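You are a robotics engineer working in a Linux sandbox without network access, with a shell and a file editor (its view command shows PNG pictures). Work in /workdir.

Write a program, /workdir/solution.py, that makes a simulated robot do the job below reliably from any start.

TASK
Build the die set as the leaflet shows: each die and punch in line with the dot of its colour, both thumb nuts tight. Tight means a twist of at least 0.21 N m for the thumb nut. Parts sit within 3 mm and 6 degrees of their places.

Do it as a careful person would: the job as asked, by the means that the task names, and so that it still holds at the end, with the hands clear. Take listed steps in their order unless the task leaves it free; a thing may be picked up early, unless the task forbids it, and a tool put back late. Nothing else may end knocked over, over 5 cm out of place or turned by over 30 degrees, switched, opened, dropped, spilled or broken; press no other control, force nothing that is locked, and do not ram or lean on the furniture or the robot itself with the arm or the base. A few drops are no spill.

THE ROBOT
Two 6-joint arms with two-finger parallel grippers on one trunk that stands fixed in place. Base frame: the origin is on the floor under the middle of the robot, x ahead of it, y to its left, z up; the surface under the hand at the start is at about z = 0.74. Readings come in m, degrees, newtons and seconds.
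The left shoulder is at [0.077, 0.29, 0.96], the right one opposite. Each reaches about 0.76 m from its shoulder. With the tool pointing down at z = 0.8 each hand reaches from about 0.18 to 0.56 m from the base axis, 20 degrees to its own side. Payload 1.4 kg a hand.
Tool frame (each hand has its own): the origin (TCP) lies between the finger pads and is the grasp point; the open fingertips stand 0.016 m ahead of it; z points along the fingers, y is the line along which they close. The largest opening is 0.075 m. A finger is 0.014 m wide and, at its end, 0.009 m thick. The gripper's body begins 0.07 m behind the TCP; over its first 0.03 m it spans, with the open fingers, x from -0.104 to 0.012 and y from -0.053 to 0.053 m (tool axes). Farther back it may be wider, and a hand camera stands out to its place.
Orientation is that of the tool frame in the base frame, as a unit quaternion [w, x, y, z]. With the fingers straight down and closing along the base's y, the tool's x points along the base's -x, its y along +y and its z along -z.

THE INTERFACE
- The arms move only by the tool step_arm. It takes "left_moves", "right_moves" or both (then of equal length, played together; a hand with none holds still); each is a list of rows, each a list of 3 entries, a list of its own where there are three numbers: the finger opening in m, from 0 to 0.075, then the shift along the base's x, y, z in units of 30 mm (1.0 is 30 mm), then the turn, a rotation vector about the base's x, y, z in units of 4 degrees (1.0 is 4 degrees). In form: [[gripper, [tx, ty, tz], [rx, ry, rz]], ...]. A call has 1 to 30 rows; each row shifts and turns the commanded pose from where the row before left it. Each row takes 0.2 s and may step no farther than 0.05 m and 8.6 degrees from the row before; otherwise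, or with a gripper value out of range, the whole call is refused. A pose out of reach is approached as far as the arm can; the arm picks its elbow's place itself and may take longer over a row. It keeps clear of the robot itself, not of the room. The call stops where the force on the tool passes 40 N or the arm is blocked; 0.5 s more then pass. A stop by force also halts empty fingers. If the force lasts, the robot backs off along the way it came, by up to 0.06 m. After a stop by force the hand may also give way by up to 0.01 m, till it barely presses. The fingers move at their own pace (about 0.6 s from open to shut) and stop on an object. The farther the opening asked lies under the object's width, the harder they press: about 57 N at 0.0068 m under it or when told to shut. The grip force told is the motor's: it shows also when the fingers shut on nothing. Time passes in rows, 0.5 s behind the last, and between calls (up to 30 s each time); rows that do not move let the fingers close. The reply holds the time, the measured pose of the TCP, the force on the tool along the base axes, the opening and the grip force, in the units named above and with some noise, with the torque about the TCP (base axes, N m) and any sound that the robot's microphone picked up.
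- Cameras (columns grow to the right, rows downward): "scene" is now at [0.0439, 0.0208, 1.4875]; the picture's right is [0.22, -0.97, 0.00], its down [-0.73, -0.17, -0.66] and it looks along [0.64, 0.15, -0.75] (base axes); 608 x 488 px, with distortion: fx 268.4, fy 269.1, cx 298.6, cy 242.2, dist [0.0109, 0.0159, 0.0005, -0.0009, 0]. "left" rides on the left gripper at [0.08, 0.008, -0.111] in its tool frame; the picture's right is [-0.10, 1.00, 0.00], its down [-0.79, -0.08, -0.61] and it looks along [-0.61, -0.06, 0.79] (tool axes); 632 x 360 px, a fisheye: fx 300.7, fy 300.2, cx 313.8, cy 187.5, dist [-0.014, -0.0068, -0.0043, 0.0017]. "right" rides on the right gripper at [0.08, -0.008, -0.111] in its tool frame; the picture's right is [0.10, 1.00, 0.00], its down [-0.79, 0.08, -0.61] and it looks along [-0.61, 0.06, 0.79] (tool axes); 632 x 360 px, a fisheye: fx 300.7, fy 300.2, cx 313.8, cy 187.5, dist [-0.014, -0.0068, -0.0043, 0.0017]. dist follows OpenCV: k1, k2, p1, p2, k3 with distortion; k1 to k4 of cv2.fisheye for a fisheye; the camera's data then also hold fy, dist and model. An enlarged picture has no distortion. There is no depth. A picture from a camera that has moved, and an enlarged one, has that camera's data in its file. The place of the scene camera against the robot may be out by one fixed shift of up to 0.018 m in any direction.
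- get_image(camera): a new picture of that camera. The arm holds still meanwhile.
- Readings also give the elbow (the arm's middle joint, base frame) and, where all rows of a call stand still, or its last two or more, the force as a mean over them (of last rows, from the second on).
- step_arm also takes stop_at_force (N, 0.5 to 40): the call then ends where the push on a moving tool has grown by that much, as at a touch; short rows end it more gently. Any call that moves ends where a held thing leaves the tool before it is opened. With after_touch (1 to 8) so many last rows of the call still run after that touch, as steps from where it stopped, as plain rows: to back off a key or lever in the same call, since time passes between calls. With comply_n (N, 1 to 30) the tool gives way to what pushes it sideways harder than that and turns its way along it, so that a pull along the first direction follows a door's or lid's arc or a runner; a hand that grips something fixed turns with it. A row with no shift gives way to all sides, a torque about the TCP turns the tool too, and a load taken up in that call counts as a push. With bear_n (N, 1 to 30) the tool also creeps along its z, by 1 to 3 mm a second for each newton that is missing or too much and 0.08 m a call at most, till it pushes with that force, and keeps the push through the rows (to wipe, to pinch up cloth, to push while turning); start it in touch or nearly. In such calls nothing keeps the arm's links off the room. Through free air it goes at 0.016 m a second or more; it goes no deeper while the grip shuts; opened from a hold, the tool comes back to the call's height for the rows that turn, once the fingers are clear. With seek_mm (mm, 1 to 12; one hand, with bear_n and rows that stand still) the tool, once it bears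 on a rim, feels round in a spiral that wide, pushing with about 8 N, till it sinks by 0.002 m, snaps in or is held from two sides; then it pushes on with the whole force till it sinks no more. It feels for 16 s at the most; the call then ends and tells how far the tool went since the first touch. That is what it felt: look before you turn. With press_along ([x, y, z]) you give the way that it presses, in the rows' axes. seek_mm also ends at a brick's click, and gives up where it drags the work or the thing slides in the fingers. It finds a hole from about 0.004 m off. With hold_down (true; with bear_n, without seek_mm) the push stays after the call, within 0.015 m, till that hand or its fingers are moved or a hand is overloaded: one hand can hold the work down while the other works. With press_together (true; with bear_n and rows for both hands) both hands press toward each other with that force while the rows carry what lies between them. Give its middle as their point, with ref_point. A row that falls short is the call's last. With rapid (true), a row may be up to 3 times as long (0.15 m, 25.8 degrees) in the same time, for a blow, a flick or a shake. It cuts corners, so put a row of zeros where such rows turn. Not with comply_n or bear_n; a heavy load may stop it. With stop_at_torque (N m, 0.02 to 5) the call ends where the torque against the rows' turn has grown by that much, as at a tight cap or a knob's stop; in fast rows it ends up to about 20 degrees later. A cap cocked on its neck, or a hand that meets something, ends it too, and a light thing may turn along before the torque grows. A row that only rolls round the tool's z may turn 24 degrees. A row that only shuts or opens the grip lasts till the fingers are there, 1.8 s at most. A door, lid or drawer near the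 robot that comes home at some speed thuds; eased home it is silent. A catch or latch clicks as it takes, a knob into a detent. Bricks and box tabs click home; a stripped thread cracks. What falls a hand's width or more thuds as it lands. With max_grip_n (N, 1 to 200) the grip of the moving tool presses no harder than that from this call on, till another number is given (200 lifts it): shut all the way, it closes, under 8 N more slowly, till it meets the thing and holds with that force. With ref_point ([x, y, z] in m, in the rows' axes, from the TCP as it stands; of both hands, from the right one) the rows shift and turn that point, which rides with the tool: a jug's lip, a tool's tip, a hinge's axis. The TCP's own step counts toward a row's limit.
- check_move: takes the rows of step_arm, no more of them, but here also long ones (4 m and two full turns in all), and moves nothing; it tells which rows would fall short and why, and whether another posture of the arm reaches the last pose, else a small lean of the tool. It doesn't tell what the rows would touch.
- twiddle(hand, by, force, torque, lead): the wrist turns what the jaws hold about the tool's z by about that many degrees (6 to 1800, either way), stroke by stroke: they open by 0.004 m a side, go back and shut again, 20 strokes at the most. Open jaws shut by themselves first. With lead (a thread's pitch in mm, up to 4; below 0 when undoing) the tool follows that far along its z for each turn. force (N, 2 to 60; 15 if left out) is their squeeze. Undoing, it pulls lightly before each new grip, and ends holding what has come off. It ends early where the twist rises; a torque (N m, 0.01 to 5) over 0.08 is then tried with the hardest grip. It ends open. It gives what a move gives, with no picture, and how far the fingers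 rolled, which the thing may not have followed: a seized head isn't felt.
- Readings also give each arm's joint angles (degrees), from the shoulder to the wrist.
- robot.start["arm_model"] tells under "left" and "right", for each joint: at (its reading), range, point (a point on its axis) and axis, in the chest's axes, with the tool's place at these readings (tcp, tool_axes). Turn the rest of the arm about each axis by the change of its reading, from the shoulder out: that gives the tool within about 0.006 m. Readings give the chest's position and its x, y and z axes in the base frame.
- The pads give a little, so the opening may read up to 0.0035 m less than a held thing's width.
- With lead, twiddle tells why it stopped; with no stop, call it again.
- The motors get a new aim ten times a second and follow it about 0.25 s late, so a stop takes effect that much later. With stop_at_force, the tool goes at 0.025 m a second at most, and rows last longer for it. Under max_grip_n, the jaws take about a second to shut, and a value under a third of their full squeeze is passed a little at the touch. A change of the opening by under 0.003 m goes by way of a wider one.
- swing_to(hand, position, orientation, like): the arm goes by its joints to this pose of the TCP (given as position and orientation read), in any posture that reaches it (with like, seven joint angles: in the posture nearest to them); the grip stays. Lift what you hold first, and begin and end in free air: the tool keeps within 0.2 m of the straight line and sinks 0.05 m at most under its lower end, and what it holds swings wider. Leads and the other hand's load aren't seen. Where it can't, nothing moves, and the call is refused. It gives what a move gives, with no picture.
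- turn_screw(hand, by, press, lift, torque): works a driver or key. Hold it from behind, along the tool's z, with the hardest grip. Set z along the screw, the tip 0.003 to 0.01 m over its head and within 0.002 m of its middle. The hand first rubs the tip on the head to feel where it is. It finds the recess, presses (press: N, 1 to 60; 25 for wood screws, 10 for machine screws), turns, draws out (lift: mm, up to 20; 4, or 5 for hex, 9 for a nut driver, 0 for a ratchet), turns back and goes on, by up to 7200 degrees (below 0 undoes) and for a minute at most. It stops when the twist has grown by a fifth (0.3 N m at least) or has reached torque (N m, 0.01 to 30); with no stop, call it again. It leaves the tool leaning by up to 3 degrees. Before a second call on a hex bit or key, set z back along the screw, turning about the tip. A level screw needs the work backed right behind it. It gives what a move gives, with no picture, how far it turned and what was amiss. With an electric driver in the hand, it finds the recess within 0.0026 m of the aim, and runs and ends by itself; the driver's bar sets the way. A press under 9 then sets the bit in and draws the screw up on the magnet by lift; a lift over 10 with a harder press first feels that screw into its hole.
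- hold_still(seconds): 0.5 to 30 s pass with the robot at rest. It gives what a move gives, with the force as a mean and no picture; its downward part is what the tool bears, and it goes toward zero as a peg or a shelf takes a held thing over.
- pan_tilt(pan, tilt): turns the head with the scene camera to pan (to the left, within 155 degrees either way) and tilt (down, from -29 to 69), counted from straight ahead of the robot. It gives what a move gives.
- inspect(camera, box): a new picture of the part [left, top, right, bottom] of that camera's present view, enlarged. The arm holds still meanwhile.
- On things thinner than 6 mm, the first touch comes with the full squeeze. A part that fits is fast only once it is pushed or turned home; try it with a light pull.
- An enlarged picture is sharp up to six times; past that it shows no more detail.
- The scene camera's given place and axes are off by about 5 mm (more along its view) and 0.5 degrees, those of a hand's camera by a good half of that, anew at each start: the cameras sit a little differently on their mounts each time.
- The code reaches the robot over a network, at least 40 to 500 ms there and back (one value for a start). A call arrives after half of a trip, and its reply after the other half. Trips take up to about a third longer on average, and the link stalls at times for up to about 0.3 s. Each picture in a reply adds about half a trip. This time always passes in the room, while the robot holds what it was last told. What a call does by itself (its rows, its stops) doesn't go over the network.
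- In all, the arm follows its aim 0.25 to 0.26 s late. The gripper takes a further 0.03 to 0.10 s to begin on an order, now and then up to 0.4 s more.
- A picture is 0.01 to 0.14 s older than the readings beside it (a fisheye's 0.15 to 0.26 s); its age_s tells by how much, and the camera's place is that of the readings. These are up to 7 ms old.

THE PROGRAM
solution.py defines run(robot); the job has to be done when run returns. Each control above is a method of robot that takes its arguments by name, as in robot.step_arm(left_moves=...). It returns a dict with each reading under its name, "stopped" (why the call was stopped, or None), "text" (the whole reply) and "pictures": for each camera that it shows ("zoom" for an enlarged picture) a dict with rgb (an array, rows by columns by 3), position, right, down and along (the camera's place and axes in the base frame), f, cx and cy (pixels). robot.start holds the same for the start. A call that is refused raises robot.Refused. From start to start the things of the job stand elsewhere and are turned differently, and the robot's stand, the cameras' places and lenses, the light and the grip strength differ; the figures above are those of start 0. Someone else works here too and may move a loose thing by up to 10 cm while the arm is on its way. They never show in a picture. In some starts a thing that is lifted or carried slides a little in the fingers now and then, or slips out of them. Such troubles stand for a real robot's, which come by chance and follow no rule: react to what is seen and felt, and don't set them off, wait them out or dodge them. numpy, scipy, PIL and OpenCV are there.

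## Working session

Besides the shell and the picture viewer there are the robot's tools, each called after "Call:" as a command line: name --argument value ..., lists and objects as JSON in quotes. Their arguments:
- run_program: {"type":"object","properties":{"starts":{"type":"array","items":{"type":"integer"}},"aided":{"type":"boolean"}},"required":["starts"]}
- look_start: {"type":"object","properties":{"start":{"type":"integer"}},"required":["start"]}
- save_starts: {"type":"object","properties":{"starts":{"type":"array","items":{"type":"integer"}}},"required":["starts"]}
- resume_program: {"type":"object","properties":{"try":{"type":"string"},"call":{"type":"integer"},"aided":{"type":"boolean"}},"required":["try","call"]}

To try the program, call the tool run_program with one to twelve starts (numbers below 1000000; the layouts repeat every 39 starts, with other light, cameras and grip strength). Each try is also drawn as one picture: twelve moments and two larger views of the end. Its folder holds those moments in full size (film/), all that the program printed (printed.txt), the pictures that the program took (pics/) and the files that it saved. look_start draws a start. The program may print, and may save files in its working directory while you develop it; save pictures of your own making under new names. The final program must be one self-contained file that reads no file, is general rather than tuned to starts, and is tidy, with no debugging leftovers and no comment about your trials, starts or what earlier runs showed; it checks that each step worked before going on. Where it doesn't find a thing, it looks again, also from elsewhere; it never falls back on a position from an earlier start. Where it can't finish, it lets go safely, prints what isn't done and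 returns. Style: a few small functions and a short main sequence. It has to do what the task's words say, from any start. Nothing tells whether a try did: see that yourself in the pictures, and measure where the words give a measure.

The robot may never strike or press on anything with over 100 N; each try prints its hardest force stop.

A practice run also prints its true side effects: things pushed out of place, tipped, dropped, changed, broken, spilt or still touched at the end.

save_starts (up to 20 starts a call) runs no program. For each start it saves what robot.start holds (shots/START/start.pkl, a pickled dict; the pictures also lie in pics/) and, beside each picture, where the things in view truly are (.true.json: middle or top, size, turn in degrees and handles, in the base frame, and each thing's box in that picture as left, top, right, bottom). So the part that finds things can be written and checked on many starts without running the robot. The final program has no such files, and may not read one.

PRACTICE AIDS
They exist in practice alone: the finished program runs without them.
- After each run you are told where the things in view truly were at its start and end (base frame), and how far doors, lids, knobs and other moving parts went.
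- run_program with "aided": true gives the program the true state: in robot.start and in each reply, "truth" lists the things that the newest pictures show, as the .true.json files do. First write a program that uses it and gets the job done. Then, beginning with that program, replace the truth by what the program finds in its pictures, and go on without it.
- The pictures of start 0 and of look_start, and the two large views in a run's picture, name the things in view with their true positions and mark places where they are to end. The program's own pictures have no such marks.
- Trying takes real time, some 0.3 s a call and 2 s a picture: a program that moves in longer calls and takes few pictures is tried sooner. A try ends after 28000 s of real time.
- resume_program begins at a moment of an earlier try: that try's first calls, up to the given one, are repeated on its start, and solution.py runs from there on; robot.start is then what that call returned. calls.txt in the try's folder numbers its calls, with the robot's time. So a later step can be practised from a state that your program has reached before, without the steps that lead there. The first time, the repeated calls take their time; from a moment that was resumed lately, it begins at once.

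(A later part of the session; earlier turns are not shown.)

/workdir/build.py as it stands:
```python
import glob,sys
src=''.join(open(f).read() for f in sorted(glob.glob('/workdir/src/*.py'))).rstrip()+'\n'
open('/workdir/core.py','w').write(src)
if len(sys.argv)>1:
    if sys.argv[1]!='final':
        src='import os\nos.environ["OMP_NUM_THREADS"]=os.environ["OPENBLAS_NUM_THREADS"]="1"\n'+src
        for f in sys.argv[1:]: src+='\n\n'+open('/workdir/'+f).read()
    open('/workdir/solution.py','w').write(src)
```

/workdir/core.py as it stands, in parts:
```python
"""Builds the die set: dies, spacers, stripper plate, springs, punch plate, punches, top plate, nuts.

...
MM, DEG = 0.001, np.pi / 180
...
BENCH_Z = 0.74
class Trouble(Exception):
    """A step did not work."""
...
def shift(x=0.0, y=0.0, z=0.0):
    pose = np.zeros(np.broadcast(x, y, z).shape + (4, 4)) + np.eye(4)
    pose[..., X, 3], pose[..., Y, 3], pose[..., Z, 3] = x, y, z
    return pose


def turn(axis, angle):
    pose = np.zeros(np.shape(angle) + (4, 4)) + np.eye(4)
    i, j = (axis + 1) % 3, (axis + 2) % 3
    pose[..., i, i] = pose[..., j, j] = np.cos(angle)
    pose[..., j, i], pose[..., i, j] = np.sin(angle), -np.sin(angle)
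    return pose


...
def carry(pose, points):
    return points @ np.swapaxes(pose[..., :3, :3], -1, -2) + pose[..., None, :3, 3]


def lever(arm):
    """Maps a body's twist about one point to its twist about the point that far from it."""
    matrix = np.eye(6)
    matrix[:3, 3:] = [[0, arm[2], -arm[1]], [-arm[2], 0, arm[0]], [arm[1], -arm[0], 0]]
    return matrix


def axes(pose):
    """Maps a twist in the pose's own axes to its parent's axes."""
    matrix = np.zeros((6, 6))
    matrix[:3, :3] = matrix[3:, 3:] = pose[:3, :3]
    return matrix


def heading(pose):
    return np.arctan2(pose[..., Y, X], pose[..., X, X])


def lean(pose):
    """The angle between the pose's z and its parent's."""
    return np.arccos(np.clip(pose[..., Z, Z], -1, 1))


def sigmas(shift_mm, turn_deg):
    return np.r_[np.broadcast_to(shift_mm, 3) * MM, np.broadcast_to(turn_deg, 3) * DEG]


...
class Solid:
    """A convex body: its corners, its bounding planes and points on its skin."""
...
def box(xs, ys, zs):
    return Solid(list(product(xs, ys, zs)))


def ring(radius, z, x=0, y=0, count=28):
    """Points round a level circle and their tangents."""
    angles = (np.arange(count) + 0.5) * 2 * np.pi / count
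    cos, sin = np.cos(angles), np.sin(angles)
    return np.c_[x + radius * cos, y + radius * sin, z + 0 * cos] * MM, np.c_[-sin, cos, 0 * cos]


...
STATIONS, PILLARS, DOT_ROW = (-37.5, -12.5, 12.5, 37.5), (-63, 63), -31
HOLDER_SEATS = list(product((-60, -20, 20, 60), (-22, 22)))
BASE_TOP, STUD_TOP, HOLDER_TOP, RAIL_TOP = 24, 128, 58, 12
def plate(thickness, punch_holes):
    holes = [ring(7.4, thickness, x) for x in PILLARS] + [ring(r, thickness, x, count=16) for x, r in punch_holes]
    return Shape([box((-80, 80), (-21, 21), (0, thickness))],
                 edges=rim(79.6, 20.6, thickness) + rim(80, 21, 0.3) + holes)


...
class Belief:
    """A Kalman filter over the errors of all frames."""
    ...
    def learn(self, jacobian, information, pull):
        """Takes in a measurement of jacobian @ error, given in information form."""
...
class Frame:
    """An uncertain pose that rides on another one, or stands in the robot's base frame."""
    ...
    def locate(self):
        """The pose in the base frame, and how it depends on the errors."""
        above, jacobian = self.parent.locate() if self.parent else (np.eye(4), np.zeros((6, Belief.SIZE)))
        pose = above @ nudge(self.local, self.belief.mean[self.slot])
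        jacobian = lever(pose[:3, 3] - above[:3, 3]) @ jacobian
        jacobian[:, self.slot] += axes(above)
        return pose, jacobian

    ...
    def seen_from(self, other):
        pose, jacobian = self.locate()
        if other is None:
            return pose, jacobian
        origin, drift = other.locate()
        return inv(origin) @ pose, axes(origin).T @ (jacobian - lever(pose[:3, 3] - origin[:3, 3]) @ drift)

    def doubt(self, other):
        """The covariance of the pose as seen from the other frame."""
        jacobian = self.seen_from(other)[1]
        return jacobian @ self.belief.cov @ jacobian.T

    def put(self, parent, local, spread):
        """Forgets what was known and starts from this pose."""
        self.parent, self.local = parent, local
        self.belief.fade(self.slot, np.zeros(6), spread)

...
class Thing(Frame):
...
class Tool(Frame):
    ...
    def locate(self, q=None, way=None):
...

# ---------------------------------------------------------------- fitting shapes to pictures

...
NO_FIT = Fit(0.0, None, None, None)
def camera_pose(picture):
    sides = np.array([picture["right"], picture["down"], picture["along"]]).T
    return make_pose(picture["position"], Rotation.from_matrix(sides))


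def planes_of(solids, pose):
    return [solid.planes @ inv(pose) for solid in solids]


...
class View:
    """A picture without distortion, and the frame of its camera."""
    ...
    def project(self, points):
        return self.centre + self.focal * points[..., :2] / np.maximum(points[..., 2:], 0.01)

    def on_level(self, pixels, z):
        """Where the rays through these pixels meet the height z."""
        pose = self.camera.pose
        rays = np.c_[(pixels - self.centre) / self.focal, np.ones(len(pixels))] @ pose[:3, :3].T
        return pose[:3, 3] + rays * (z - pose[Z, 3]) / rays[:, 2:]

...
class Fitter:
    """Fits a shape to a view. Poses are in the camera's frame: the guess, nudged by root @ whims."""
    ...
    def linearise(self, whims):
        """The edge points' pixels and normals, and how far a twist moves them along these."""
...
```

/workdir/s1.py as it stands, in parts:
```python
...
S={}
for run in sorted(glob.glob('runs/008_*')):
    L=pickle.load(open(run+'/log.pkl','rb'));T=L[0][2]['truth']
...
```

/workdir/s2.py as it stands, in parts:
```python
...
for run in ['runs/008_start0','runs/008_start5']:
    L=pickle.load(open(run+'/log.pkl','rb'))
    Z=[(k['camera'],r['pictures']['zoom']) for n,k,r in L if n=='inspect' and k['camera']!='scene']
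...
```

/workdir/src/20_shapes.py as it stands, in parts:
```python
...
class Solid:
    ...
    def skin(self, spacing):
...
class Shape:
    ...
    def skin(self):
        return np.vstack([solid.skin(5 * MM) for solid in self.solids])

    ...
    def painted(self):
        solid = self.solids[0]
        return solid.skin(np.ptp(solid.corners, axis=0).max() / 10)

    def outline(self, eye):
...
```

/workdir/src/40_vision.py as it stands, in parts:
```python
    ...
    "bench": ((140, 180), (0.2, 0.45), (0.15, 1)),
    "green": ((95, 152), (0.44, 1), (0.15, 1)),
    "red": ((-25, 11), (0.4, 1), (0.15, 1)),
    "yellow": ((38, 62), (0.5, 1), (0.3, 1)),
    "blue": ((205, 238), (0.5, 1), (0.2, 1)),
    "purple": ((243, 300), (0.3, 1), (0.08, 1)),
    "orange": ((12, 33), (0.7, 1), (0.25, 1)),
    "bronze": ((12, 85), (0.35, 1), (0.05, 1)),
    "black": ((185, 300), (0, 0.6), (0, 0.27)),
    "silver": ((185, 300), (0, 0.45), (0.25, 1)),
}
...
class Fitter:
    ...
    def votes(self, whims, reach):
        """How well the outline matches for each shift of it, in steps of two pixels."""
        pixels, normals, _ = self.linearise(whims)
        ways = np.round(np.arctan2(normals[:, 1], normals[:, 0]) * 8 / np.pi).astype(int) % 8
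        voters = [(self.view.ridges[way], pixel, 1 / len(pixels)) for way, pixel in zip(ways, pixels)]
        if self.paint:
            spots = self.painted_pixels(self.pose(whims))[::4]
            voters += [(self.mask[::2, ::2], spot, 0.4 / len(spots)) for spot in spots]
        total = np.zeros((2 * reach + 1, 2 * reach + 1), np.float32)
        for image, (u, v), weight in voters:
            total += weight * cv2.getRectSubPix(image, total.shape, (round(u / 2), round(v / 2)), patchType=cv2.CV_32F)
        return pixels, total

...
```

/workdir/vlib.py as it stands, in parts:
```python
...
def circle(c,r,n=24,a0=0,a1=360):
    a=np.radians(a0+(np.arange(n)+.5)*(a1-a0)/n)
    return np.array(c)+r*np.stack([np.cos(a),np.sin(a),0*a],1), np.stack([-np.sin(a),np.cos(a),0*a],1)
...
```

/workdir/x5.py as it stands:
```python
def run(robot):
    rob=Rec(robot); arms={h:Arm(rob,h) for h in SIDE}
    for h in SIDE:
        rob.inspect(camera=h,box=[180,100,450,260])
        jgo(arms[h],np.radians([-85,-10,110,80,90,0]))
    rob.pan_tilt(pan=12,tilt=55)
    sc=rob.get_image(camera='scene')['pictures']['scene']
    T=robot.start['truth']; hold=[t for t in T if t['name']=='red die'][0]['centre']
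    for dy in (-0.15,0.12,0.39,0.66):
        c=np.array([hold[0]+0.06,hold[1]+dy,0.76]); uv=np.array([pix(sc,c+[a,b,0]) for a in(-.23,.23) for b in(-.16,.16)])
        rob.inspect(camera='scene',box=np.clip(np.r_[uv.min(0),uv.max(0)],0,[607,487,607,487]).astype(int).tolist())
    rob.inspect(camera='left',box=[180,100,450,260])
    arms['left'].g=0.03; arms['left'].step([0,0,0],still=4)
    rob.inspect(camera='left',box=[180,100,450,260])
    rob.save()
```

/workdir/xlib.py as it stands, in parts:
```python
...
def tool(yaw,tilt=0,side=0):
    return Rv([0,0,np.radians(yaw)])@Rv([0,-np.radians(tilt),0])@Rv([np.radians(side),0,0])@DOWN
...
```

```bash
cd /workdir && cat > src/50_world.py <<'E'

# ---------------------------------------------------------------- the bench and what is on it

COLOURS = ("green", "red", "yellow", "blue")
KIT = ([("base", "silver"), ("holder", "silver"), ("punch plate", "silver"), ("stripper plate", "black"),
        ("top plate", "orange")] + list(product(("die", "punch"), COLOURS))
       + 2 * [("spacer", "bronze"), ("spring", "purple"), ("nut", "black")])
STAND = box((-200, 168), (-430, 430), (860, 892))
GOOD_FIT, SURE_FIT = 0.45, 0.75
Rest = namedtuple("Rest", "parent local spread")


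def is_flat(thing):
    return thing.kind.endswith("plate") or thing.kind in ("base", "holder")


def on_floor(shape, attitude, z):
    """The attitude, raised or lowered till the shape rests at the height z."""
    return shift(z=z - carry(attitude, shape.corners)[:, Z].min()) @ attitude


class World:
    def __init__(self):
        self.belief, self.arms, self.furniture = Belief(), [], [STAND]
        self.kit = [Thing(self.belief, kind, paint) for kind, paint in KIT]
        self.base, self.holder = self.kit[:2]
        self.leaflet, self.rack = Thing(self.belief, "leaflet"), Thing(self.belief, "rack")
        self.head, self.bench = Frame(self.belief), None

    def things(self):
        return [thing for thing in self.kit + [self.leaflet, self.rack] if thing.found]

    def parts(self, kind, paint=None):
        return [thing for thing in self.kit if thing.kind == kind and paint in (None, thing.paint)]

    def bodies(self, origin, but):
        """The planes of all that can block the sight, in the frame of the origin."""
        sets = [(self.furniture, np.eye(4))] + [(t.shape.solids, t.pose) for t in self.things() if t is not but]
        sets += [(arm.blinds(), arm.tool.pose) for arm in self.arms]
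        return [planes for solids, pose in sets for planes in planes_of(solids, inv(origin) @ pose)]

    def fit(self, view, thing, bodies=None, extra=np.zeros(6)):
        guess = thing.seen_from(view.camera)[0]
        level = axes(view.camera.pose).T * extra
        bodies = bodies or self.bodies(view.camera.pose, thing)
        return Fitter(view, thing.shape, thing.paint, guess, thing.doubt(view.camera) + level @ level.T, bodies).run()

    def accept(self, view, thing, fit):
        self.belief.learn(thing.seen_from(view.camera)[1], fit.information, fit.pull)

    def observe(self, view, thing):
        """Corrects the belief by the thing's edges in the view; tells whether it is where it was thought."""
        fit = self.fit(view, thing)
        if fit.score > GOOD_FIT:
            self.accept(view, thing, fit)
        return fit.score > GOOD_FIT

    def set_bench(self, view):
        """Finds the bench as the largest patch of its colour, and with it the wall and the leaflet."""
        mask = cv2.morphologyEx(view.mask("bench"), cv2.MORPH_OPEN, np.ones((3, 3)))
        patches = cv2.findContours(mask, cv2.RETR_EXTERNAL, cv2.CHAIN_APPROX_NONE)[0]
        patches = [p[:, 0] for p in patches if cv2.contourArea(p) > 0.004 * mask.size]
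        if not patches:
            raise Trouble("the bench is not in sight")
        middle, (length, depth), yaw = footprint(view.on_level(np.vstack(patches), BENCH_Z))
        self.bench = shift(*middle, BENCH_Z) @ turn(Z, yaw % np.pi - np.pi / 2)
        self.bench_half = np.array([depth, length]) / 2
        back = depth / 2 / MM
        self.furniture = [STAND] + [Solid(carry(self.bench, solid.corners) / MM) for solid in (
            box((-back - 5, back + 5), (-1200, 1200), (-30, 0)), box((back - 5, 600), (-1200, 1200), (0, 700)))]
        self.leaflet.put(None, self.bench @ shift(0.18 - depth / 2, -0.01), sigmas([15, 20, 0], [0, 0, 2]))
        self.leaflet.found = True

    def on_bench(self, points, margin=0.0):
        return (np.abs(carry(inv(self.bench), points)[..., :2]) < self.bench_half - margin).all(-1)

    def patches(self, view, thing):
        """Outlines of what has the thing's paint and is not explained by something else."""
        mask, to_camera = view.mask(thing.paint), inv(view.camera.pose)

        def outline(pose, corners):
            return cv2.convexHull(view.project(carry(to_camera @ pose, corners)).astype(np.int32))

        over_bench = box(*np.outer(self.bench_half / MM, (-1, 1)), (0, 40)).corners
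        mask &= cv2.fillConvexPoly(np.zeros_like(mask), outline(self.bench, over_bench), 1)
        for other in self.things():
            if other.paint in (None, thing.paint) and other is not self.rack:
                cv2.fillConvexPoly(mask, outline(other.pose, other.shape.solids[0].corners), 0)
        mask = cv2.morphologyEx(mask, cv2.MORPH_CLOSE, np.ones((3, 3)))
        mask = cv2.morphologyEx(mask, cv2.MORPH_OPEN, np.ones((9, 9) if is_flat(thing) else (4, 4)))
        return [patch[:, 0] for patch in cv2.findContours(mask, cv2.RETR_EXTERNAL, cv2.CHAIN_APPROX_NONE)[0]]

    def flat_rests(self, view, thing, patch):
        loose = thing.kind.endswith("plate")
        for z in BENCH_Z + MM * np.array([0, RAIL_TOP] if loose else [0]):
            middle, _, yaw = footprint(view.on_level(patch, z + thing.shape.solids[0].corners[:, Z].max()))
            for flip in (0,) if loose else (0, np.pi):
                yield Rest(None, shift(*middle, z) @ turn(Z, yaw + flip),
                           sigmas([8, 8, 4], [7, 4, 4]) if loose else sigmas([10, 10, 0], [0, 0, 4]))

    def round_rests(self, view, thing, patch, upright):
        spot = cv2.convexHull(patch)[:, 0]
        spot = np.array([cv2.minEnclosingCircle(spot)[0]])
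        painted = thing.shape.solids[0].corners.mean(0)[None]
        if upright and thing.kind in ("die", "punch") and self.holder.found:
            for x, y in HOLDER_SEATS:
                seat = shift(x * MM, y * MM, HOLDER_TOP * MM - thing.shape.drums[0].foot * MM)
                head = carry(self.holder.pose @ seat, painted)
                if (y > 0) == (thing.kind == "punch") and norm(view.on_level(spot, head[0, Z]) - head) < 10 * MM:
                    yield Rest(self.holder, seat, sigmas([0.5, 0.5, 0.3], [0.5, 0.5, 0]))
        attitudes = [np.eye(4)] if upright else [turn(X, np.pi)] + [
            turn(Z, yaw) @ turn(Y, np.pi / 2) for yaw in np.arange(12) * np.pi / 6]
        for attitude, floor in product(attitudes, [None] + [t for t in self.things() if is_flat(t)]):
            top = carry(floor.pose, floor.shape.solids[0].corners) if floor else None
            pose = on_floor(thing.shape, attitude, top[:, Z].max() if floor else BENCH_Z)
            head = carry(pose, painted)[0]
            pose = shift(*view.on_level(spot, head[Z])[0] - head) @ pose
            if not floor or cv2.pointPolygonTest(cv2.convexHull(top[:, :2].astype(np.float32)), pose[:2, 3], False) > 0:
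                lying = abs(attitude[Z, Z]) < 0.5
                yield Rest(None, pose, sigmas([3, 3, 1], [3, 3, 10]) if lying else sigmas([3, 3, 0], 0))

    def best_rest(self, view, thing, rests):
        """Of (patch, rest) pairs, the rest whose edges fit the view best."""
        best, bodies = (NO_FIT, None), self.bodies(view.camera.pose, thing)
        for patch, rest in rests:
            thing.put(*rest)
            corners = view.project(carry(thing.seen_from(view.camera)[0], thing.shape.solids[0].corners))
            share = cv2.contourArea(patch) / cv2.contourArea(cv2.convexHull(corners.astype(np.float32)))
            if 0.25 < share < 2.2:
                self.anchor(thing, view.camera)
                fit = self.fit(view, thing, bodies)
                fit = fit._replace(score=fit.score - 0.15 * max(0.0, abs(np.log(share)) - 0.2))
                best = max(best, (fit, rest), key=lambda pair: pair[0].score)
        return best

    def anchor(self, thing, camera):
        """Lets a thing that was placed by a picture share the errors of that picture's camera."""
        if thing.parent is None:
            pose, drift = camera.locate()
            ray = thing.local[:3, 3] - pose[:3, 3]
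            along_level = np.diag([1.0, 1, 1, 0, 0, 1])
            along_level[:3, Z] -= ray / ray[Z]
            change = np.eye(Belief.SIZE)
            change[thing.slot] += along_level @ lever(ray) @ drift
            self.belief.cov = change @ self.belief.cov @ change.T

    def search(self, view, thing):
        """Looks for the thing all over the view, however it lies."""
        thing.found = False
        patches = self.patches(view, thing)
        if is_flat(thing):
            fit, rest = self.best_rest(view, thing, [(p, r) for p in patches for r in self.flat_rests(view, thing, p)])
        else:
            fit, rest = NO_FIT, None
            for upright in (True, False):
                if fit.score < SURE_FIT:
                    rests = [(p, r) for p in patches for r in self.round_rests(view, thing, p, upright)]
                    other, its_rest = self.best_rest(view, thing, rests)
                    if other.score > fit.score + (0 if upright else 0.1):
                        fit, rest = other, its_rest
        if fit.score > GOOD_FIT:
            thing.put(*rest)
            self.anchor(thing, view.camera)
            self.accept(view, thing, fit)
            thing.found = True
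        return fit

    def find_rack(self, view):
        """The rack is looked for under the stripper plate."""
        pose = self.parts("stripper plate")[0].pose
        self.rack.put(None, shift(*pose[:2, 3], BENCH_Z) @ turn(Z, heading(pose)), sigmas([5, 10, 0], [0, 0, 2]))
        self.anchor(self.rack, view.camera)
        self.rack.found = self.observe(view, self.rack)

    def read_dots(self, view):
        """The colours of the base's dots, along its x."""
        def share(colour, x):
            pixels = view.project(carry(self.base.seen_from(view.camera)[0], ring(3, BASE_TOP, x, DOT_ROW)[0]))
            return view.mask(colour)[tuple(pixels.round().astype(int).T[::-1])].mean()

        shares = {(colour, x): share(colour, x) for colour, x in product(COLOURS, STATIONS)}
        order = max(permutations(COLOURS), key=lambda colours: sum(map(shares.get, zip(colours, STATIONS))))
        if sorted(map(shares.get, zip(order, STATIONS)))[1] < 0.3:
            raise Trouble("the dots on the base cannot be read")
        return dict(zip(order, STATIONS))


def footprint(points):
    """The middle, the long and the short side, and the long side's heading of the rectangle round the points."""
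    middle, sides, angle = cv2.minAreaRect(points[:, :2].astype(np.float32))
    return middle, sorted(sides, reverse=True), (angle + 90 * (sides[0] < sides[1])) * DEG


def mosaic(pictures, camera, focal=1000):
    """Joins enlarged pictures that were taken from one place."""
    spans = np.array([[(corner - np.array([p["cx"], p["cy"]])) * focal / p["f"]
                       for corner in (0, np.array(p["rgb"].shape[1::-1]) - 1)] for p in pictures])
    centre = -np.floor(spans[:, 0].min(0))
    rgb = np.zeros((*np.ceil(spans[:, 1].max(0) + centre).astype(int)[::-1], 3), np.uint8)
    for picture, (start, _) in zip(pictures, spans):
        cv2.warpAffine(picture["rgb"], np.c_[np.eye(2) * focal / picture["f"], start + centre], rgb.shape[1::-1], rgb,
                       cv2.INTER_LINEAR, cv2.BORDER_TRANSPARENT)
    return View(rgb, focal, centre, camera)

E
cat > dv.py <<'E'
from core import *
import pickle,time,glob,sys
np.set_printoptions(precision=3,suppress=True,linewidth=200)
def dots(im,uv,col,r=8):
    for u in uv:
        if np.all(np.abs(u)<1e4): cv2.circle(im,tuple(np.round(u*16).astype(int)),r,col,-1,cv2.LINE_AA,4)
def overlay(world,view,things=None,im=None,scale=1):
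    if im is None: im=cv2.resize(view.rgb[...,::-1],None,fx=scale,fy=scale,interpolation=cv2.INTER_CUBIC)
    for t in things or world.things():
        F=Fitter(view,t.shape,t.paint,t.seen_from(view.camera)[0],np.zeros((6,6)),world.bodies(view.camera.pose,t))
        if len(F.points): dots(im,(F.linearise(np.zeros(6))[0]+.5)*scale-.5,(0,0,255) if t.paint not in('red','orange') else (255,255,0))
    return im
E
cat > t_survey.py <<'E'
from dv import *
runs=sys.argv[1:] or sorted(glob.glob('runs/008_*'))
for run in runs:
    L=pickle.load(open(run+'/log.pkl','rb'));T=L[0][2]['truth'];t0=time.time()
    Zs=[r['pictures']['zoom'] for n,k,r in L if n=='inspect' and k['camera']=='scene']
    p=[r['pictures']['scene'] for n,k,r in L if n=='get_image'][0]
    K=np.array([[p['f'],0,p['cx']],[0,p['fy'],p['cy']],[0,0,1]]);K2=K.copy();K2[1,1]=p['f']
    w=World();w.head.put(None,camera_pose(p),sigmas(10,.5))
    w.set_bench(View(cv2.undistort(p['rgb'],K,np.array(p['dist']),None,K2),p['f'],(p['cx'],p['cy']),w.head))
    v=mosaic(Zs,w.head);w.anchor(w.leaflet,w.head);f=w.fit(v,w.leaflet);w.observe(v,w.leaflet)
    out=[f'{f.score:.2f}']
    for t in w.kit:
        f=w.search(v,t);c=carry(t.pose,np.array([[0,0,t.shape.height/2]]))[0]
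        M=[np.array(a['centre'])-c for a in T if a['name']==str(t) or t.kind=='base' and 'base' in a['name']]
        e=min(M,key=norm) if M else None
        out.append(f"{t.paint[:3]}{t.kind[:3]} {f.score:.2f}"+(f'({norm(e)*1000:.0f})' if M else '')+('' if lean(t.pose)<.05 else f' L{lean(t.pose)/DEG:.0f}'))
    w.find_rack(v)
    print(run[8:],w.bench[:2,3],round(heading(w.bench)/DEG,1),w.bench_half*2,(inv(w.bench)@w.leaflet.pose)[:2,3],w.rack.found,list(w.read_dots(v)) if w.base.found else None,f'{time.time()-t0:.1f}s\n  ',' '.join(out))
    cv2.imwrite(f'tmp/sv{run[14:]}.png',overlay(w,v))
E
python3 build.py && OMP_NUM_THREADS=1 python3 t_survey.py
```

```text
_start0 [0.577 0.218] -0.0 [0.454 1.174] [-0.019 -0.054] False ['green', 'red', 'yellow', 'blue'] 32.1s
   0.76 silbas 0.81(11) silhol 0.54 silpun 0.91(10) blastr 0.23(205) oratop 0.92(11) gredie 0.67(10) reddie 0.72(20) yeldie 0.69(19) bludie 0.93(8) grepun 0.90(10) redpun 0.97(11) yelpun 0.99(9) blupun 0.81(10) brospa 0.86(8) purspr 0.96(9) blanut 0.81 brospa 0.84(8) purspr 0.94(8) blanut 0.77
_start10 [0.483 0.148] 0.1 [0.447 1.151] [-0.015  0.014] False ['green', 'red', 'yellow', 'blue'] 22.0s
   0.91 silbas 0.88(8) silhol 0.59 silpun 0.89(14) blastr 0.20(204) oratop 0.95(9) gredie 0.76(8) reddie 0.94(8) yeldie 0.83(8) bludie 0.84(8) grepun 0.87(8) redpun 0.93(8) yelpun 1.00(14) blupun 0.79(8) brospa 0.85(8) purspr 0.96(8) blanut 0.82 brospa 0.84(8) purspr 0.94(8) blanut 0.72
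_start11 [0.507 0.094] -0.4 [0.436 1.133] [-0.001  0.008] False ['green', 'red', 'yellow', 'blue'] 17.5s
   0.96 silbas 0.90(9) silhol 0.51 silpun 0.85(10) blastr 0.17(207) oratop 0.65(9) L4 gredie 0.79(9) reddie 0.91(10) yeldie 0.89(11) bludie 0.85(11) grepun 0.93(13) redpun 1.00(14) yelpun 1.00(13) blupun 0.88(11) brospa 0.87(10) purspr 0.98(11) blanut 0.79 brospa 0.83(11) purspr 0.90(12) blanut 0.76
_start12 [0.585 0.159] -0.6 [0.443 1.145] [-0.013 -0.001] False ['green', 'red', 'yellow', 'blue'] 23.8s
   0.82 silbas 0.87(12) silhol 0.60 silpun 0.88(22) blastr 0.19(238) oratop 0.81(22) L7 gredie 0.89(11) reddie 0.90(11) yeldie 0.81(11) bludie 0.92(12) grepun 0.89(11) redpun 0.90(18) yelpun 0.99(18) blupun 0.90(11) brospa 0.87(11) purspr 0.98(11) blanut 0.85 brospa 0.83(11) purspr 0.97(11) blanut 0.82
_start13 [0.561 0.102] -0.5 [0.44  1.136] [-0.004  0.011] False ['green', 'red', 'yellow', 'blue'] 46.7s
   0.98 silbas 0.86(3) silhol 0.57 silpun 0.84(1) blastr 0.22(248) oratop 0.89(11) L6 gredie 0.71(7) reddie 0.85(6) yeldie 0.82(7) bludie 0.79(9) grepun 0.90(6) redpun 0.94(7) yelpun 0.94(6) blupun 0.96(6) brospa 0.92(4) purspr 0.97(7) blanut 0.88 brospa 0.91(4) purspr 0.97(8) blanut 0.38 L90
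_start16 [0.56  0.255] 0.2 [0.445 1.143] [-0.004  0.005] False ['green', 'red', 'yellow', 'blue'] 76.0s
   0.90 silbas 0.85(8) silhol 0.66 silpun 0.84(9) blastr 0.23(226) oratop 0.85(13) gredie 0.30(138) L90 reddie 0.84(7) yeldie 0.32(129) L90 bludie 0.79(7) grepun 0.91(8) redpun 0.92(7) yelpun 0.98(7) blupun 0.90(7) brospa 0.90(8) purspr 0.98(7) blanut 0.30 L90 brospa 0.73(7) purspr 0.95(7) blanut 0.26 L90
_start18 [0.482 0.205] 0.1 [0.44  1.131] [-0.011  0.01 ] False ['green', 'red', 'yellow', 'blue'] 39.7s
   0.96 silbas 0.91(12) silhol 0.61 silpun 0.88(17) blastr 0.42(188) oratop 0.83(17) gredie 0.88(13) reddie 0.89(12) yeldie 0.85(12) bludie 0.93(12) grepun 0.92(12) redpun 0.94(12) yelpun 0.99(17) blupun 0.93(12) brospa 0.89(12) purspr 0.95(11) blanut 0.79 brospa 0.88(12) purspr 0.92(12) blanut 0.80
_start2 [0.527 0.093] 0.4 [0.441 1.137] [-0.006  0.016] False ['green', 'red', 'yellow', 'blue'] 93.3s
   0.98 silbas 0.82(11) silhol 0.53 silpun 0.86(19) blastr 0.21(203) oratop 0.80(16) gredie 0.83(12) reddie 0.73(13) yeldie 0.65(13) bludie 0.95(13) grepun 0.58(18) redpun 0.86(19) yelpun 0.91(18) blupun 0.81(19) brospa 0.85(12) purspr 0.96(12) blanut 0.80 brospa 0.83(12) purspr 0.94(12) blanut 0.62
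_start3 [0.429 0.239] 0.0 [0.445 1.143] [-0.014 -0.033] True ['green', 'red', 'yellow', 'blue'] 62.9s
   0.90 silbas 0.89(10) silhol 0.65 silpun 0.80(13) blastr 0.48(12) L3 oratop 0.79(12) L17 gredie 0.64(9) reddie 0.79(9) yeldie 0.75(9) bludie 0.83(8) grepun 0.59(425) L89 redpun 0.90(9) yelpun 0.97(14) blupun 0.89(9) brospa 0.89(8) purspr 0.94(9) blanut 0.84 brospa 0.87(9) purspr 0.94(9) blanut 0.74
_start5 [0.526 0.218] 0.9 [0.444 1.15 ] [-0.013  0.006] False ['green', 'red', 'yellow', 'blue'] 18.5s
   0.91 silbas 0.84(12) silhol 0.57 silpun 0.90(22) blastr 0.13(196) oratop 0.84(17) gredie 0.82(16) reddie 0.91(14) yeldie 0.86(15) bludie 0.93(12) grepun 0.94(15) redpun 0.97(18) yelpun 1.00(17) blupun 0.90(18) brospa 0.90(16) purspr 0.92(13) blanut 0.83 brospa 0.79(15) purspr 0.93(17) blanut 0.80
_start7 [0.468 0.253] 0.5 [0.443 1.139] [-0.007  0.007] False ['green', 'red', 'yellow', 'blue'] 51.1s
   0.85 silbas 0.85(1) silhol 0.64 silpun 0.79(10) blastr 0.25(205) oratop 0.74(5) L24 gredie 0.64(4) reddie 0.77(2) yeldie 0.12(127) L90 bludie 0.73(4) grepun 0.00(401) L90 redpun 0.88(3) yelpun 0.91(8) blupun 0.92(3) brospa 0.87(1) purspr 0.97(3) blanut 0.78 brospa 0.78(1) purspr 0.96(2) blanut 0.44 L90
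_start9 [0.463 0.097] 0.3 [0.439 1.137] [-0.007  0.011] False ['green', 'red', 'yellow', 'blue'] 18.7s
   0.93 silbas 0.90(3) silhol 0.56 silpun 0.85(11) blastr 0.11(195) oratop 0.92(3) gredie 0.75(3) reddie 0.91(3) yeldie 0.86(4) bludie 0.81(3) grepun 0.93(4) redpun 0.96(4) yelpun 1.00(9) blupun 0.96(9) brospa 0.90(3) purspr 0.94(3) blanut 0.77 brospa 0.87(4) purspr 0.94(3) blanut 0.76
```

```bash
cd /workdir && cat > t_mask.py <<'E'
from dv import *
ims=[]
for run in sys.argv[1:]:
    L=pickle.load(open(f'runs/008_start{run}/log.pkl','rb'))
    Zs=[r['pictures']['zoom'] for n,k,r in L if n=='inspect' and k['camera']=='scene']
    v=mosaic(Zs,None);im=np.zeros_like(v.rgb)
    for p,c in dict(bench=(60,90,60),silver=(190,190,190),black=(255,255,0),bronze=(20,80,130),green=(0,255,0),red=(0,0,255),yellow=(0,255,255),blue=(255,0,0),purple=(255,0,200),orange=(0,130,255)).items(): im[v.mask(p)>0]=c
    ims+=[cv2.imread(f'tmp/sv{run}.png')[100:,:1500],im[100:,:1500]]
cv2.imwrite('tmp/m.png',np.vstack([i[:,:min(j.shape[1] for j in ims)] for i in ims]))
E
python3 t_mask.py 16
```

```text
(no output)
```

View /workdir/tmp/m.png

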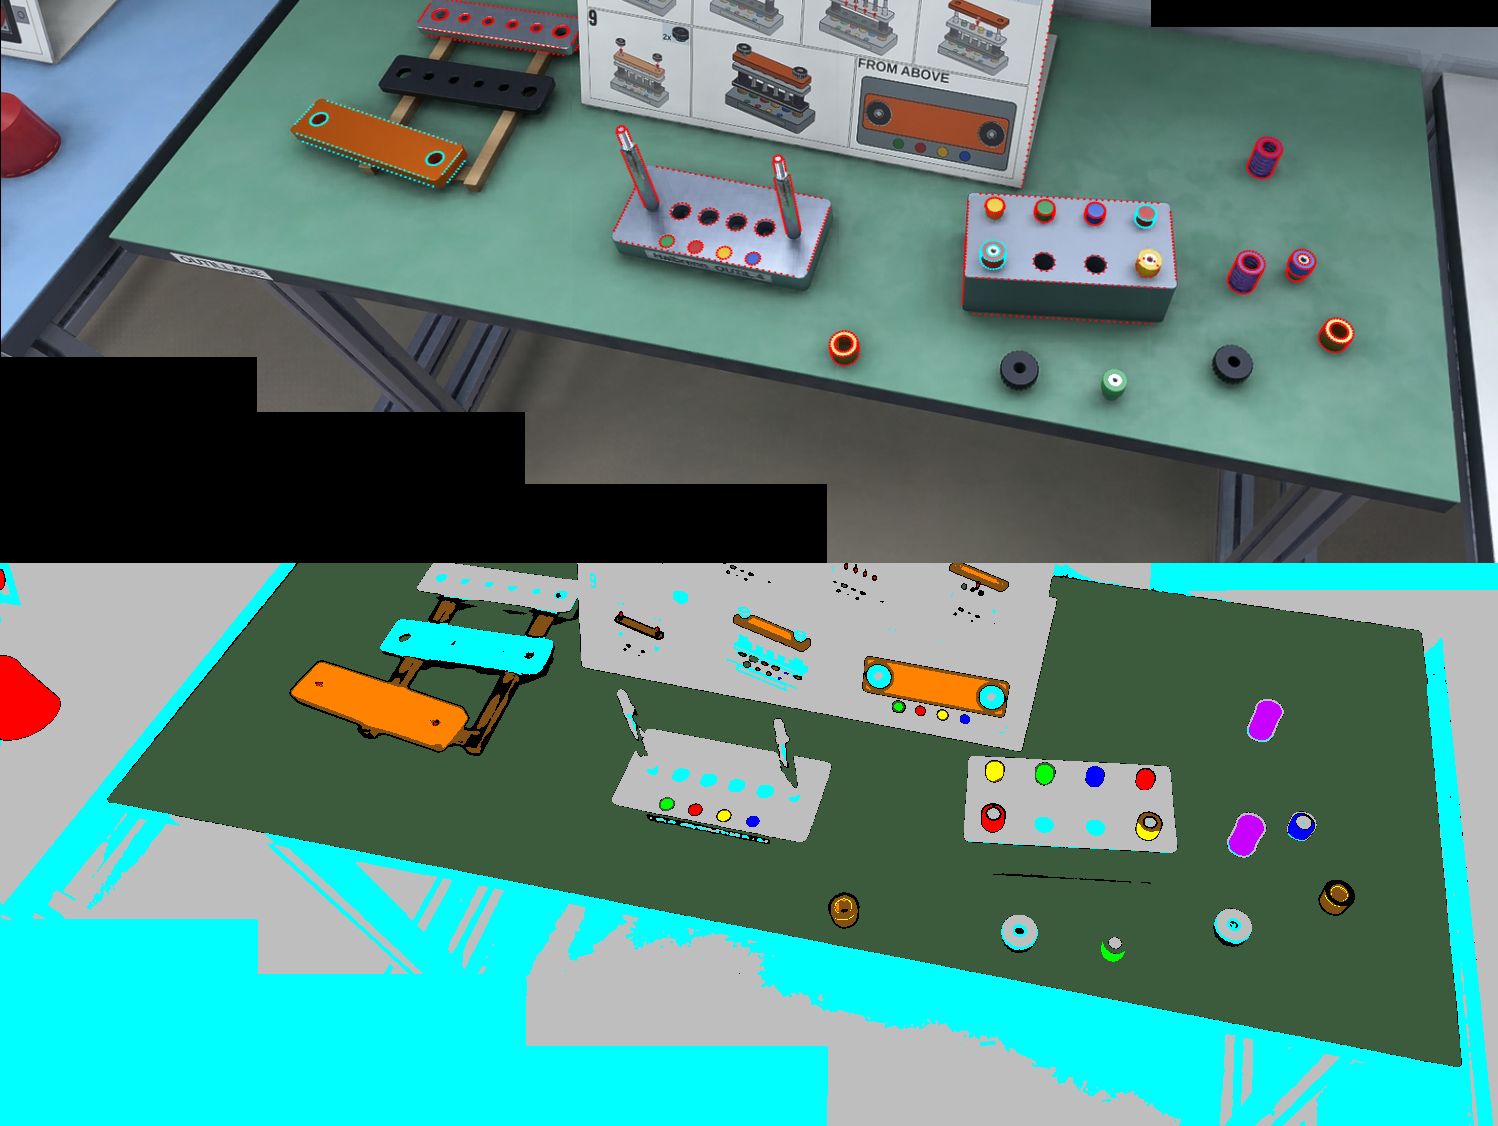

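```bash
cd /workdir && python3 - <<'E'
import re
def sub(f,a,b):
    s=open(f).read(); assert a in s,(f,a); open(f,'w').write(s.replace(a,b))
sub('src/20_shapes.py',"""        solid = self.solids[0]
        return solid.skin(np.ptp(solid.corners, axis=0).max() / 10)
""","""        points = self.solids[0].skin(np.ptp(self.solids[0].corners, axis=0).min() / 3)
        return points[np.random.default_rng(0).permutation(len(points))[:120]]
""")
sub('src/40_vision.py','''    "green": ((95, 152), (0.44, 1), (0.15, 1)),
    "red": ((-25, 11), (0.4, 1), (0.15, 1)),
    "yellow": ((38, 62), (0.5, 1), (0.3, 1)),
    "blue": ((205, 238), (0.5, 1), (0.2, 1)),
    "purple": ((243, 300), (0.3, 1), (0.08, 1)),
    "orange": ((12, 33), (0.7, 1), (0.25, 1)),
    "bronze": ((12, 85), (0.35, 1), (0.05, 1)),
    "black": ((185, 300), (0, 0.6), (0, 0.27)),
''','''    "green": ((105, 148), (0.27, 1), (0.15, 1)),
    "red": ((-25, 11), (0.28, 1), (0.15, 1)),
    "yellow": ((36, 65), (0.3, 1), (0.3, 1)),
    "blue": ((205, 238), (0.42, 1), (0.2, 1)),
    "purple": ((243, 300), (0.25, 1), (0.08, 1)),
    "orange": ((10, 33), (0.6, 1), (0.25, 1)),
    "bronze": ((12, 95), (0.25, 1), (0.05, 1)),
    "black": ((180, 300), (0, 0.6), (0, 0.45)),
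''')
sub('src/40_vision.py',"self.pose(whims))[::4]","self.pose(whims))[::2]")
sub('src/50_world.py',"""        patches = [p[:, 0] for p in patches if cv2.contourArea(p) > 0.004 * mask.size]
        if not patches:
            raise Trouble("the bench is not in sight")
        middle, (length, depth), yaw = footprint(view.on_level(np.vstack(patches), BENCH_Z))
""","""        if mask.mean() < 0.02:
            raise Trouble("the bench is not in sight")
        middle, (length, depth), yaw = footprint(view.on_level(max(patches, key=cv2.contourArea)[:, 0], BENCH_Z))
""")
sub('src/50_world.py',"shift(0.18 - depth / 2, -0.01), sigmas([15, 20, 0]","shift(-0.01), sigmas([15, 20, 0]")
sub('src/50_world.py',"""            if other.paint in (None, thing.paint) and other is not self.rack:
                cv2.fillConvexPoly(mask, outline(other.pose, other.shape.solids[0].corners), 0)
""","""            inside = cv2.fillConvexPoly(np.zeros_like(mask), outline(other.pose, other.shape.solids[0].corners), 1)
            if other is self.leaflet or other.paint == thing.paint or cv2.mean(mask, inside)[0] > 0.3:
                mask[inside > 0] = 0
""")
sub('src/50_world.py',"GOOD_FIT, SURE_FIT = 0.45, 0.75","GOOD_FIT, SURE_FIT = 0.45, 0.62")
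sub('src/50_world.py',"np.ones((9, 9) if is_flat(thing) else (4, 4))","np.ones((9, 9) if is_flat(thing) else (3, 3))")
E
cat > sub.py <<'E'
def sub(f,a,b,n=1):
    import glob
    f=glob.glob(f'/workdir/src/{f}*.py')[0] if isinstance(f,int) else f
    s=open(f).read(); assert s.count(a)>=1,(f,a); assert n is None or s.count(a)==n,(f,s.count(a),a); open(f,'w').write(s.replace(a,b))
E
python3 build.py && OMP_NUM_THREADS=1 python3 t_survey.py | sed 's/([0-9]*)//g'; OMP_NUM_THREADS=1 python3 -m cProfile -s cumtime t_survey.py runs/008_start5 | head -40 | cut -c1-130
```

```text
_start0 [0.577 0.218] -0.0 [0.454 1.174] [ 0.036 -0.055] True None 19.0s
   0.76 silbas 0.20 silhol 0.53 silpun 0.90 blastr 0.88 oratop 0.92 gredie 0.74 reddie 0.78 yeldie 0.75 bludie 0.92 grepun 0.92 redpun 0.97 yelpun 1.00 blupun 0.90 brospa 0.91 purspr 0.96 blanut 0.86 brospa 0.85 purspr 0.90 blanut 0.78
_start10 [0.483 0.148] 0.1 [0.447 1.151] [-0.015  0.014] True ['green', 'red', 'yellow', 'blue'] 19.1s
   0.97 silbas 0.89 silhol 0.46 silpun 0.89 blastr 0.88 oratop 0.94 gredie 0.77 reddie 0.97 yeldie 0.90 bludie 0.83 grepun 0.87 redpun 0.93 yelpun 1.00 blupun 0.79 brospa 0.85 purspr 0.95 blanut 0.86 brospa 0.85 purspr 0.92 blanut 0.72
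_start11 [0.507 0.094] -0.4 [0.436 1.133] [-0.002  0.008] True ['green', 'red', 'yellow', 'blue'] 57.5s
   0.97 silbas 0.91 silhol 0.39 silpun 0.83 blastr 0.86 oratop 0.66 L4 gredie 0.82 reddie 0.83 yeldie 0.76 bludie 0.86 grepun 0.56 redpun 0.57 yelpun 0.55 blupun 0.64 L91 brospa 0.87 purspr 0.98 blanut 0.79 brospa 0.84 purspr 0.90 blanut 0.77
_start12 [0.585 0.159] -0.6 [0.443 1.145] [-0.013 -0.001] True ['green', 'red', 'yellow', 'blue'] 29.1s
   0.83 silbas 0.89 silhol 0.52 silpun 0.88 blastr 0.90 oratop 0.82 L7 gredie 0.90 reddie 0.98 yeldie 0.89 bludie 0.93 grepun 0.88 redpun 0.90 yelpun 1.00 blupun 0.90 brospa 0.87 purspr 0.98 blanut 0.85 brospa 0.83 purspr 0.97 blanut 0.83
_start13 [0.561 0.102] -0.5 [0.44  1.136] [-0.004  0.011] True ['green', 'red', 'yellow', 'blue'] 89.5s
   0.98 silbas 0.88 silhol 0.45 silpun 0.84 blastr 0.89 oratop 0.89 L6 gredie 0.86 reddie 0.72 yeldie 0.68 bludie 0.86 grepun 0.54 redpun 0.55 yelpun 0.58 blupun 0.53 brospa 0.92 purspr 0.97 blanut 0.89 brospa 0.91 purspr 0.97 blanut 0.88
_start16 [0.56  0.255] 0.2 [0.445 1.143] [-0.004  0.005] True ['green', 'red', 'yellow', 'blue'] 20.6s
   0.87 silbas 0.86 silhol 0.67 silpun 0.84 blastr 0.89 oratop 0.84 gredie 0.84 reddie 0.95 yeldie 0.94 bludie 0.88 grepun 0.92 redpun 0.94 yelpun 1.00 blupun 0.91 brospa 0.90 purspr 0.98 blanut 0.86 brospa 0.89 purspr 0.95 blanut 0.87
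_start18 [0.482 0.205] 0.1 [0.44  1.131] [-0.012  0.01 ] True ['green', 'red', 'yellow', 'blue'] 19.0s
   1.00 silbas 0.92 silhol 0.62 silpun 0.88 blastr 0.87 oratop 0.83 gredie 0.89 reddie 0.91 yeldie 0.91 bludie 0.92 grepun 0.92 redpun 0.96 yelpun 1.00 blupun 0.90 brospa 0.89 purspr 0.95 blanut 0.78 brospa 0.88 purspr 0.93 blanut 0.78
_start2 [0.527 0.093] 0.4 [0.441 1.137] [-0.006  0.017] True ['green', 'red', 'yellow', 'blue'] 44.4s
   0.97 silbas 0.84 silhol 0.48 silpun 0.87 blastr 0.82 oratop 0.81 gredie 0.86 reddie 0.77 yeldie 0.73 bludie 0.94 grepun 0.81 redpun 0.84 yelpun 0.96 blupun 0.81 brospa 0.84 purspr 0.95 blanut 0.81 brospa 0.85 purspr 0.93 blanut 0.81 L89
_start3 [0.429 0.239] 0.0 [0.445 1.143] [ 0.002 -0.034] True ['green', 'red', 'yellow', 'blue'] 21.7s
   0.98 silbas 0.90 silhol 0.64 silpun 0.80 blastr 0.81 oratop 0.78 L17 gredie 0.75 reddie 0.91 yeldie 0.86 bludie 0.82 grepun 0.87 redpun 0.92 yelpun 0.99 blupun 0.90 brospa 0.89 purspr 0.94 blanut 0.83 brospa 0.87 purspr 0.94 blanut 0.75
_start5 [0.526 0.218] 0.9 [0.444 1.15 ] [-0.014  0.006] True ['green', 'red', 'yellow', 'blue'] 46.9s
   0.95 silbas 0.86 silhol 0.44 silpun 0.91 blastr 0.87 oratop 0.84 gredie 0.87 reddie 0.82 yeldie 0.81 bludie 0.93 grepun 0.54 redpun 0.55 yelpun 0.53 blupun 0.54 brospa 0.87 purspr 0.92 blanut 0.82 brospa 0.79 purspr 0.92 blanut 0.81
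_start7 [0.468 0.253] 0.5 [0.443 1.139] [-0.007  0.007] True ['green', 'red', 'yellow', 'blue'] 27.0s
   0.92 silbas 0.86 silhol 0.64 silpun 0.79 blastr 0.86 oratop 0.74 L24 gredie 0.76 reddie 0.92 yeldie 0.85 bludie 0.81 grepun 0.87 redpun 0.90 yelpun 0.96 blupun 0.92 brospa 0.85 purspr 0.97 blanut 0.84 brospa 0.80 purspr 0.96 blanut 0.79
_start9 [0.463 0.097] 0.3 [0.439 1.137] [-0.007  0.012] True ['green', 'red', 'yellow', 'blue'] 27.5s
   0.97 silbas 0.90 silhol 0.49 silpun 0.85 blastr 0.85 oratop 0.91 gredie 0.77 reddie 0.79 yeldie 0.70 bludie 0.81 grepun 0.90 redpun 0.94 yelpun 1.00 blupun 0.96 brospa 0.90 purspr 0.94 blanut 0.81 brospa 0.86 purspr 0.94 blanut 0.75
_start5 [0.526 0.218] 0.9 [0.444 1.15 ] [-0.014  0.006] True ['green', 'red', 'yellow', 'blue'] 52.0s
   0.95 silbas 0.86(12) silhol 0.44 silpun 0.91(22) blastr 0.87(14) oratop 0.84(11) gredie 0.87(16) reddie 0.82(58) yeldie 0.81(60
         8163511 function calls (8147085 primitive calls) in 53.166 seconds

   Ordered by: cumulative time

   ncalls  tottime  percall  cumtime  percall filename:lineno(function)
    379/1    0.005    0.000   53.177   53.177 {built-in method builtins.exec}
        1    0.004    0.004   53.176   53.176 t_survey.py:1(<module>)
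       19    0.003    0.000   51.114    2.690 core.py:786(search)
       23    0.013    0.001   49.629    2.158 core.py:761(best_rest)
      225    0.009    0.000   49.454    0.220 core.py:681(fit)
      225    0.020    0.000   48.724    0.217 core.py:627(run)
      195    0.574    0.003   37.405    0.192 core.py:612(starts)
     3547    5.567    0.002   34.535    0.010 core.py:599(votes)
   579470   15.274    0.000   15.274    0.000 {getRectSubPix}
3719/1935    0.007    0.000   11.187    0.006 {built-in method builtins.max}
      642    0.006    0.000   11.180    0.017 core.py:638(<genexpr>)
      447    0.098    0.000   11.160    0.025 core.py:574(refine)
     2674    1.111    0.000    6.925    0.003 core.py:554(solve)
    16685    1.139    0.000    6.911    0.000 core.py:543(linearise)
     5085    0.043    0.000    6.128    0.001 core.py:532(visible)
     5085    0.175    0.000    5.500    0.001 core.py:466(shows)
      222    3.683    0.017    5.226    0.024 core.py:480(mask)
     5085    2.169    0.000    5.120    0.001 core.py:438(hidden)
     3946    0.094    0.000    4.662    0.001 core.py:588(painted_pixels)
      199    0.003    0.000    4.644    0.023 functools.py:1009(__get__)
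      186    0.004    0.000    4.391    0.024 core.py:595(mask)
  1158941    2.923    0.000    2.923    0.000 {built-in method builtins.round}
    82263    2.892    0.000    2.892    0.000 {method 'reduce' of 'numpy.ufunc' objects}
     1139    0.082    0.000    2.766    0.002 core.py:535(choose_edges)
       56    0.004    0.000    2.269    0.041 __init__.py:1(<module>)
    16685    0.572    0.000    1.898    0.000 numeric.py:1556(cross)
    54690    1.371    0.000    1.778    0.000 _index_tricks_impl.py:344(__getitem__)
    28631    0.578    0.000    1.746    0.000 core.py:48(nudge)
    22222    0.114    0.000    1.575    0.000 core.py:529(pose)
     2227    0.548    0.000    1.541    0.001 core.py:503(edges_near)
      224    1.445    0.006    1.445    0.006 {split}
    50553    0.351    0.000    1.193    0.000 numeric.py:1482(moveaxis)
     6497    0.021    0.000    1.132    0.000 {method 'max' of 'numpy.ndarray' objects}
```

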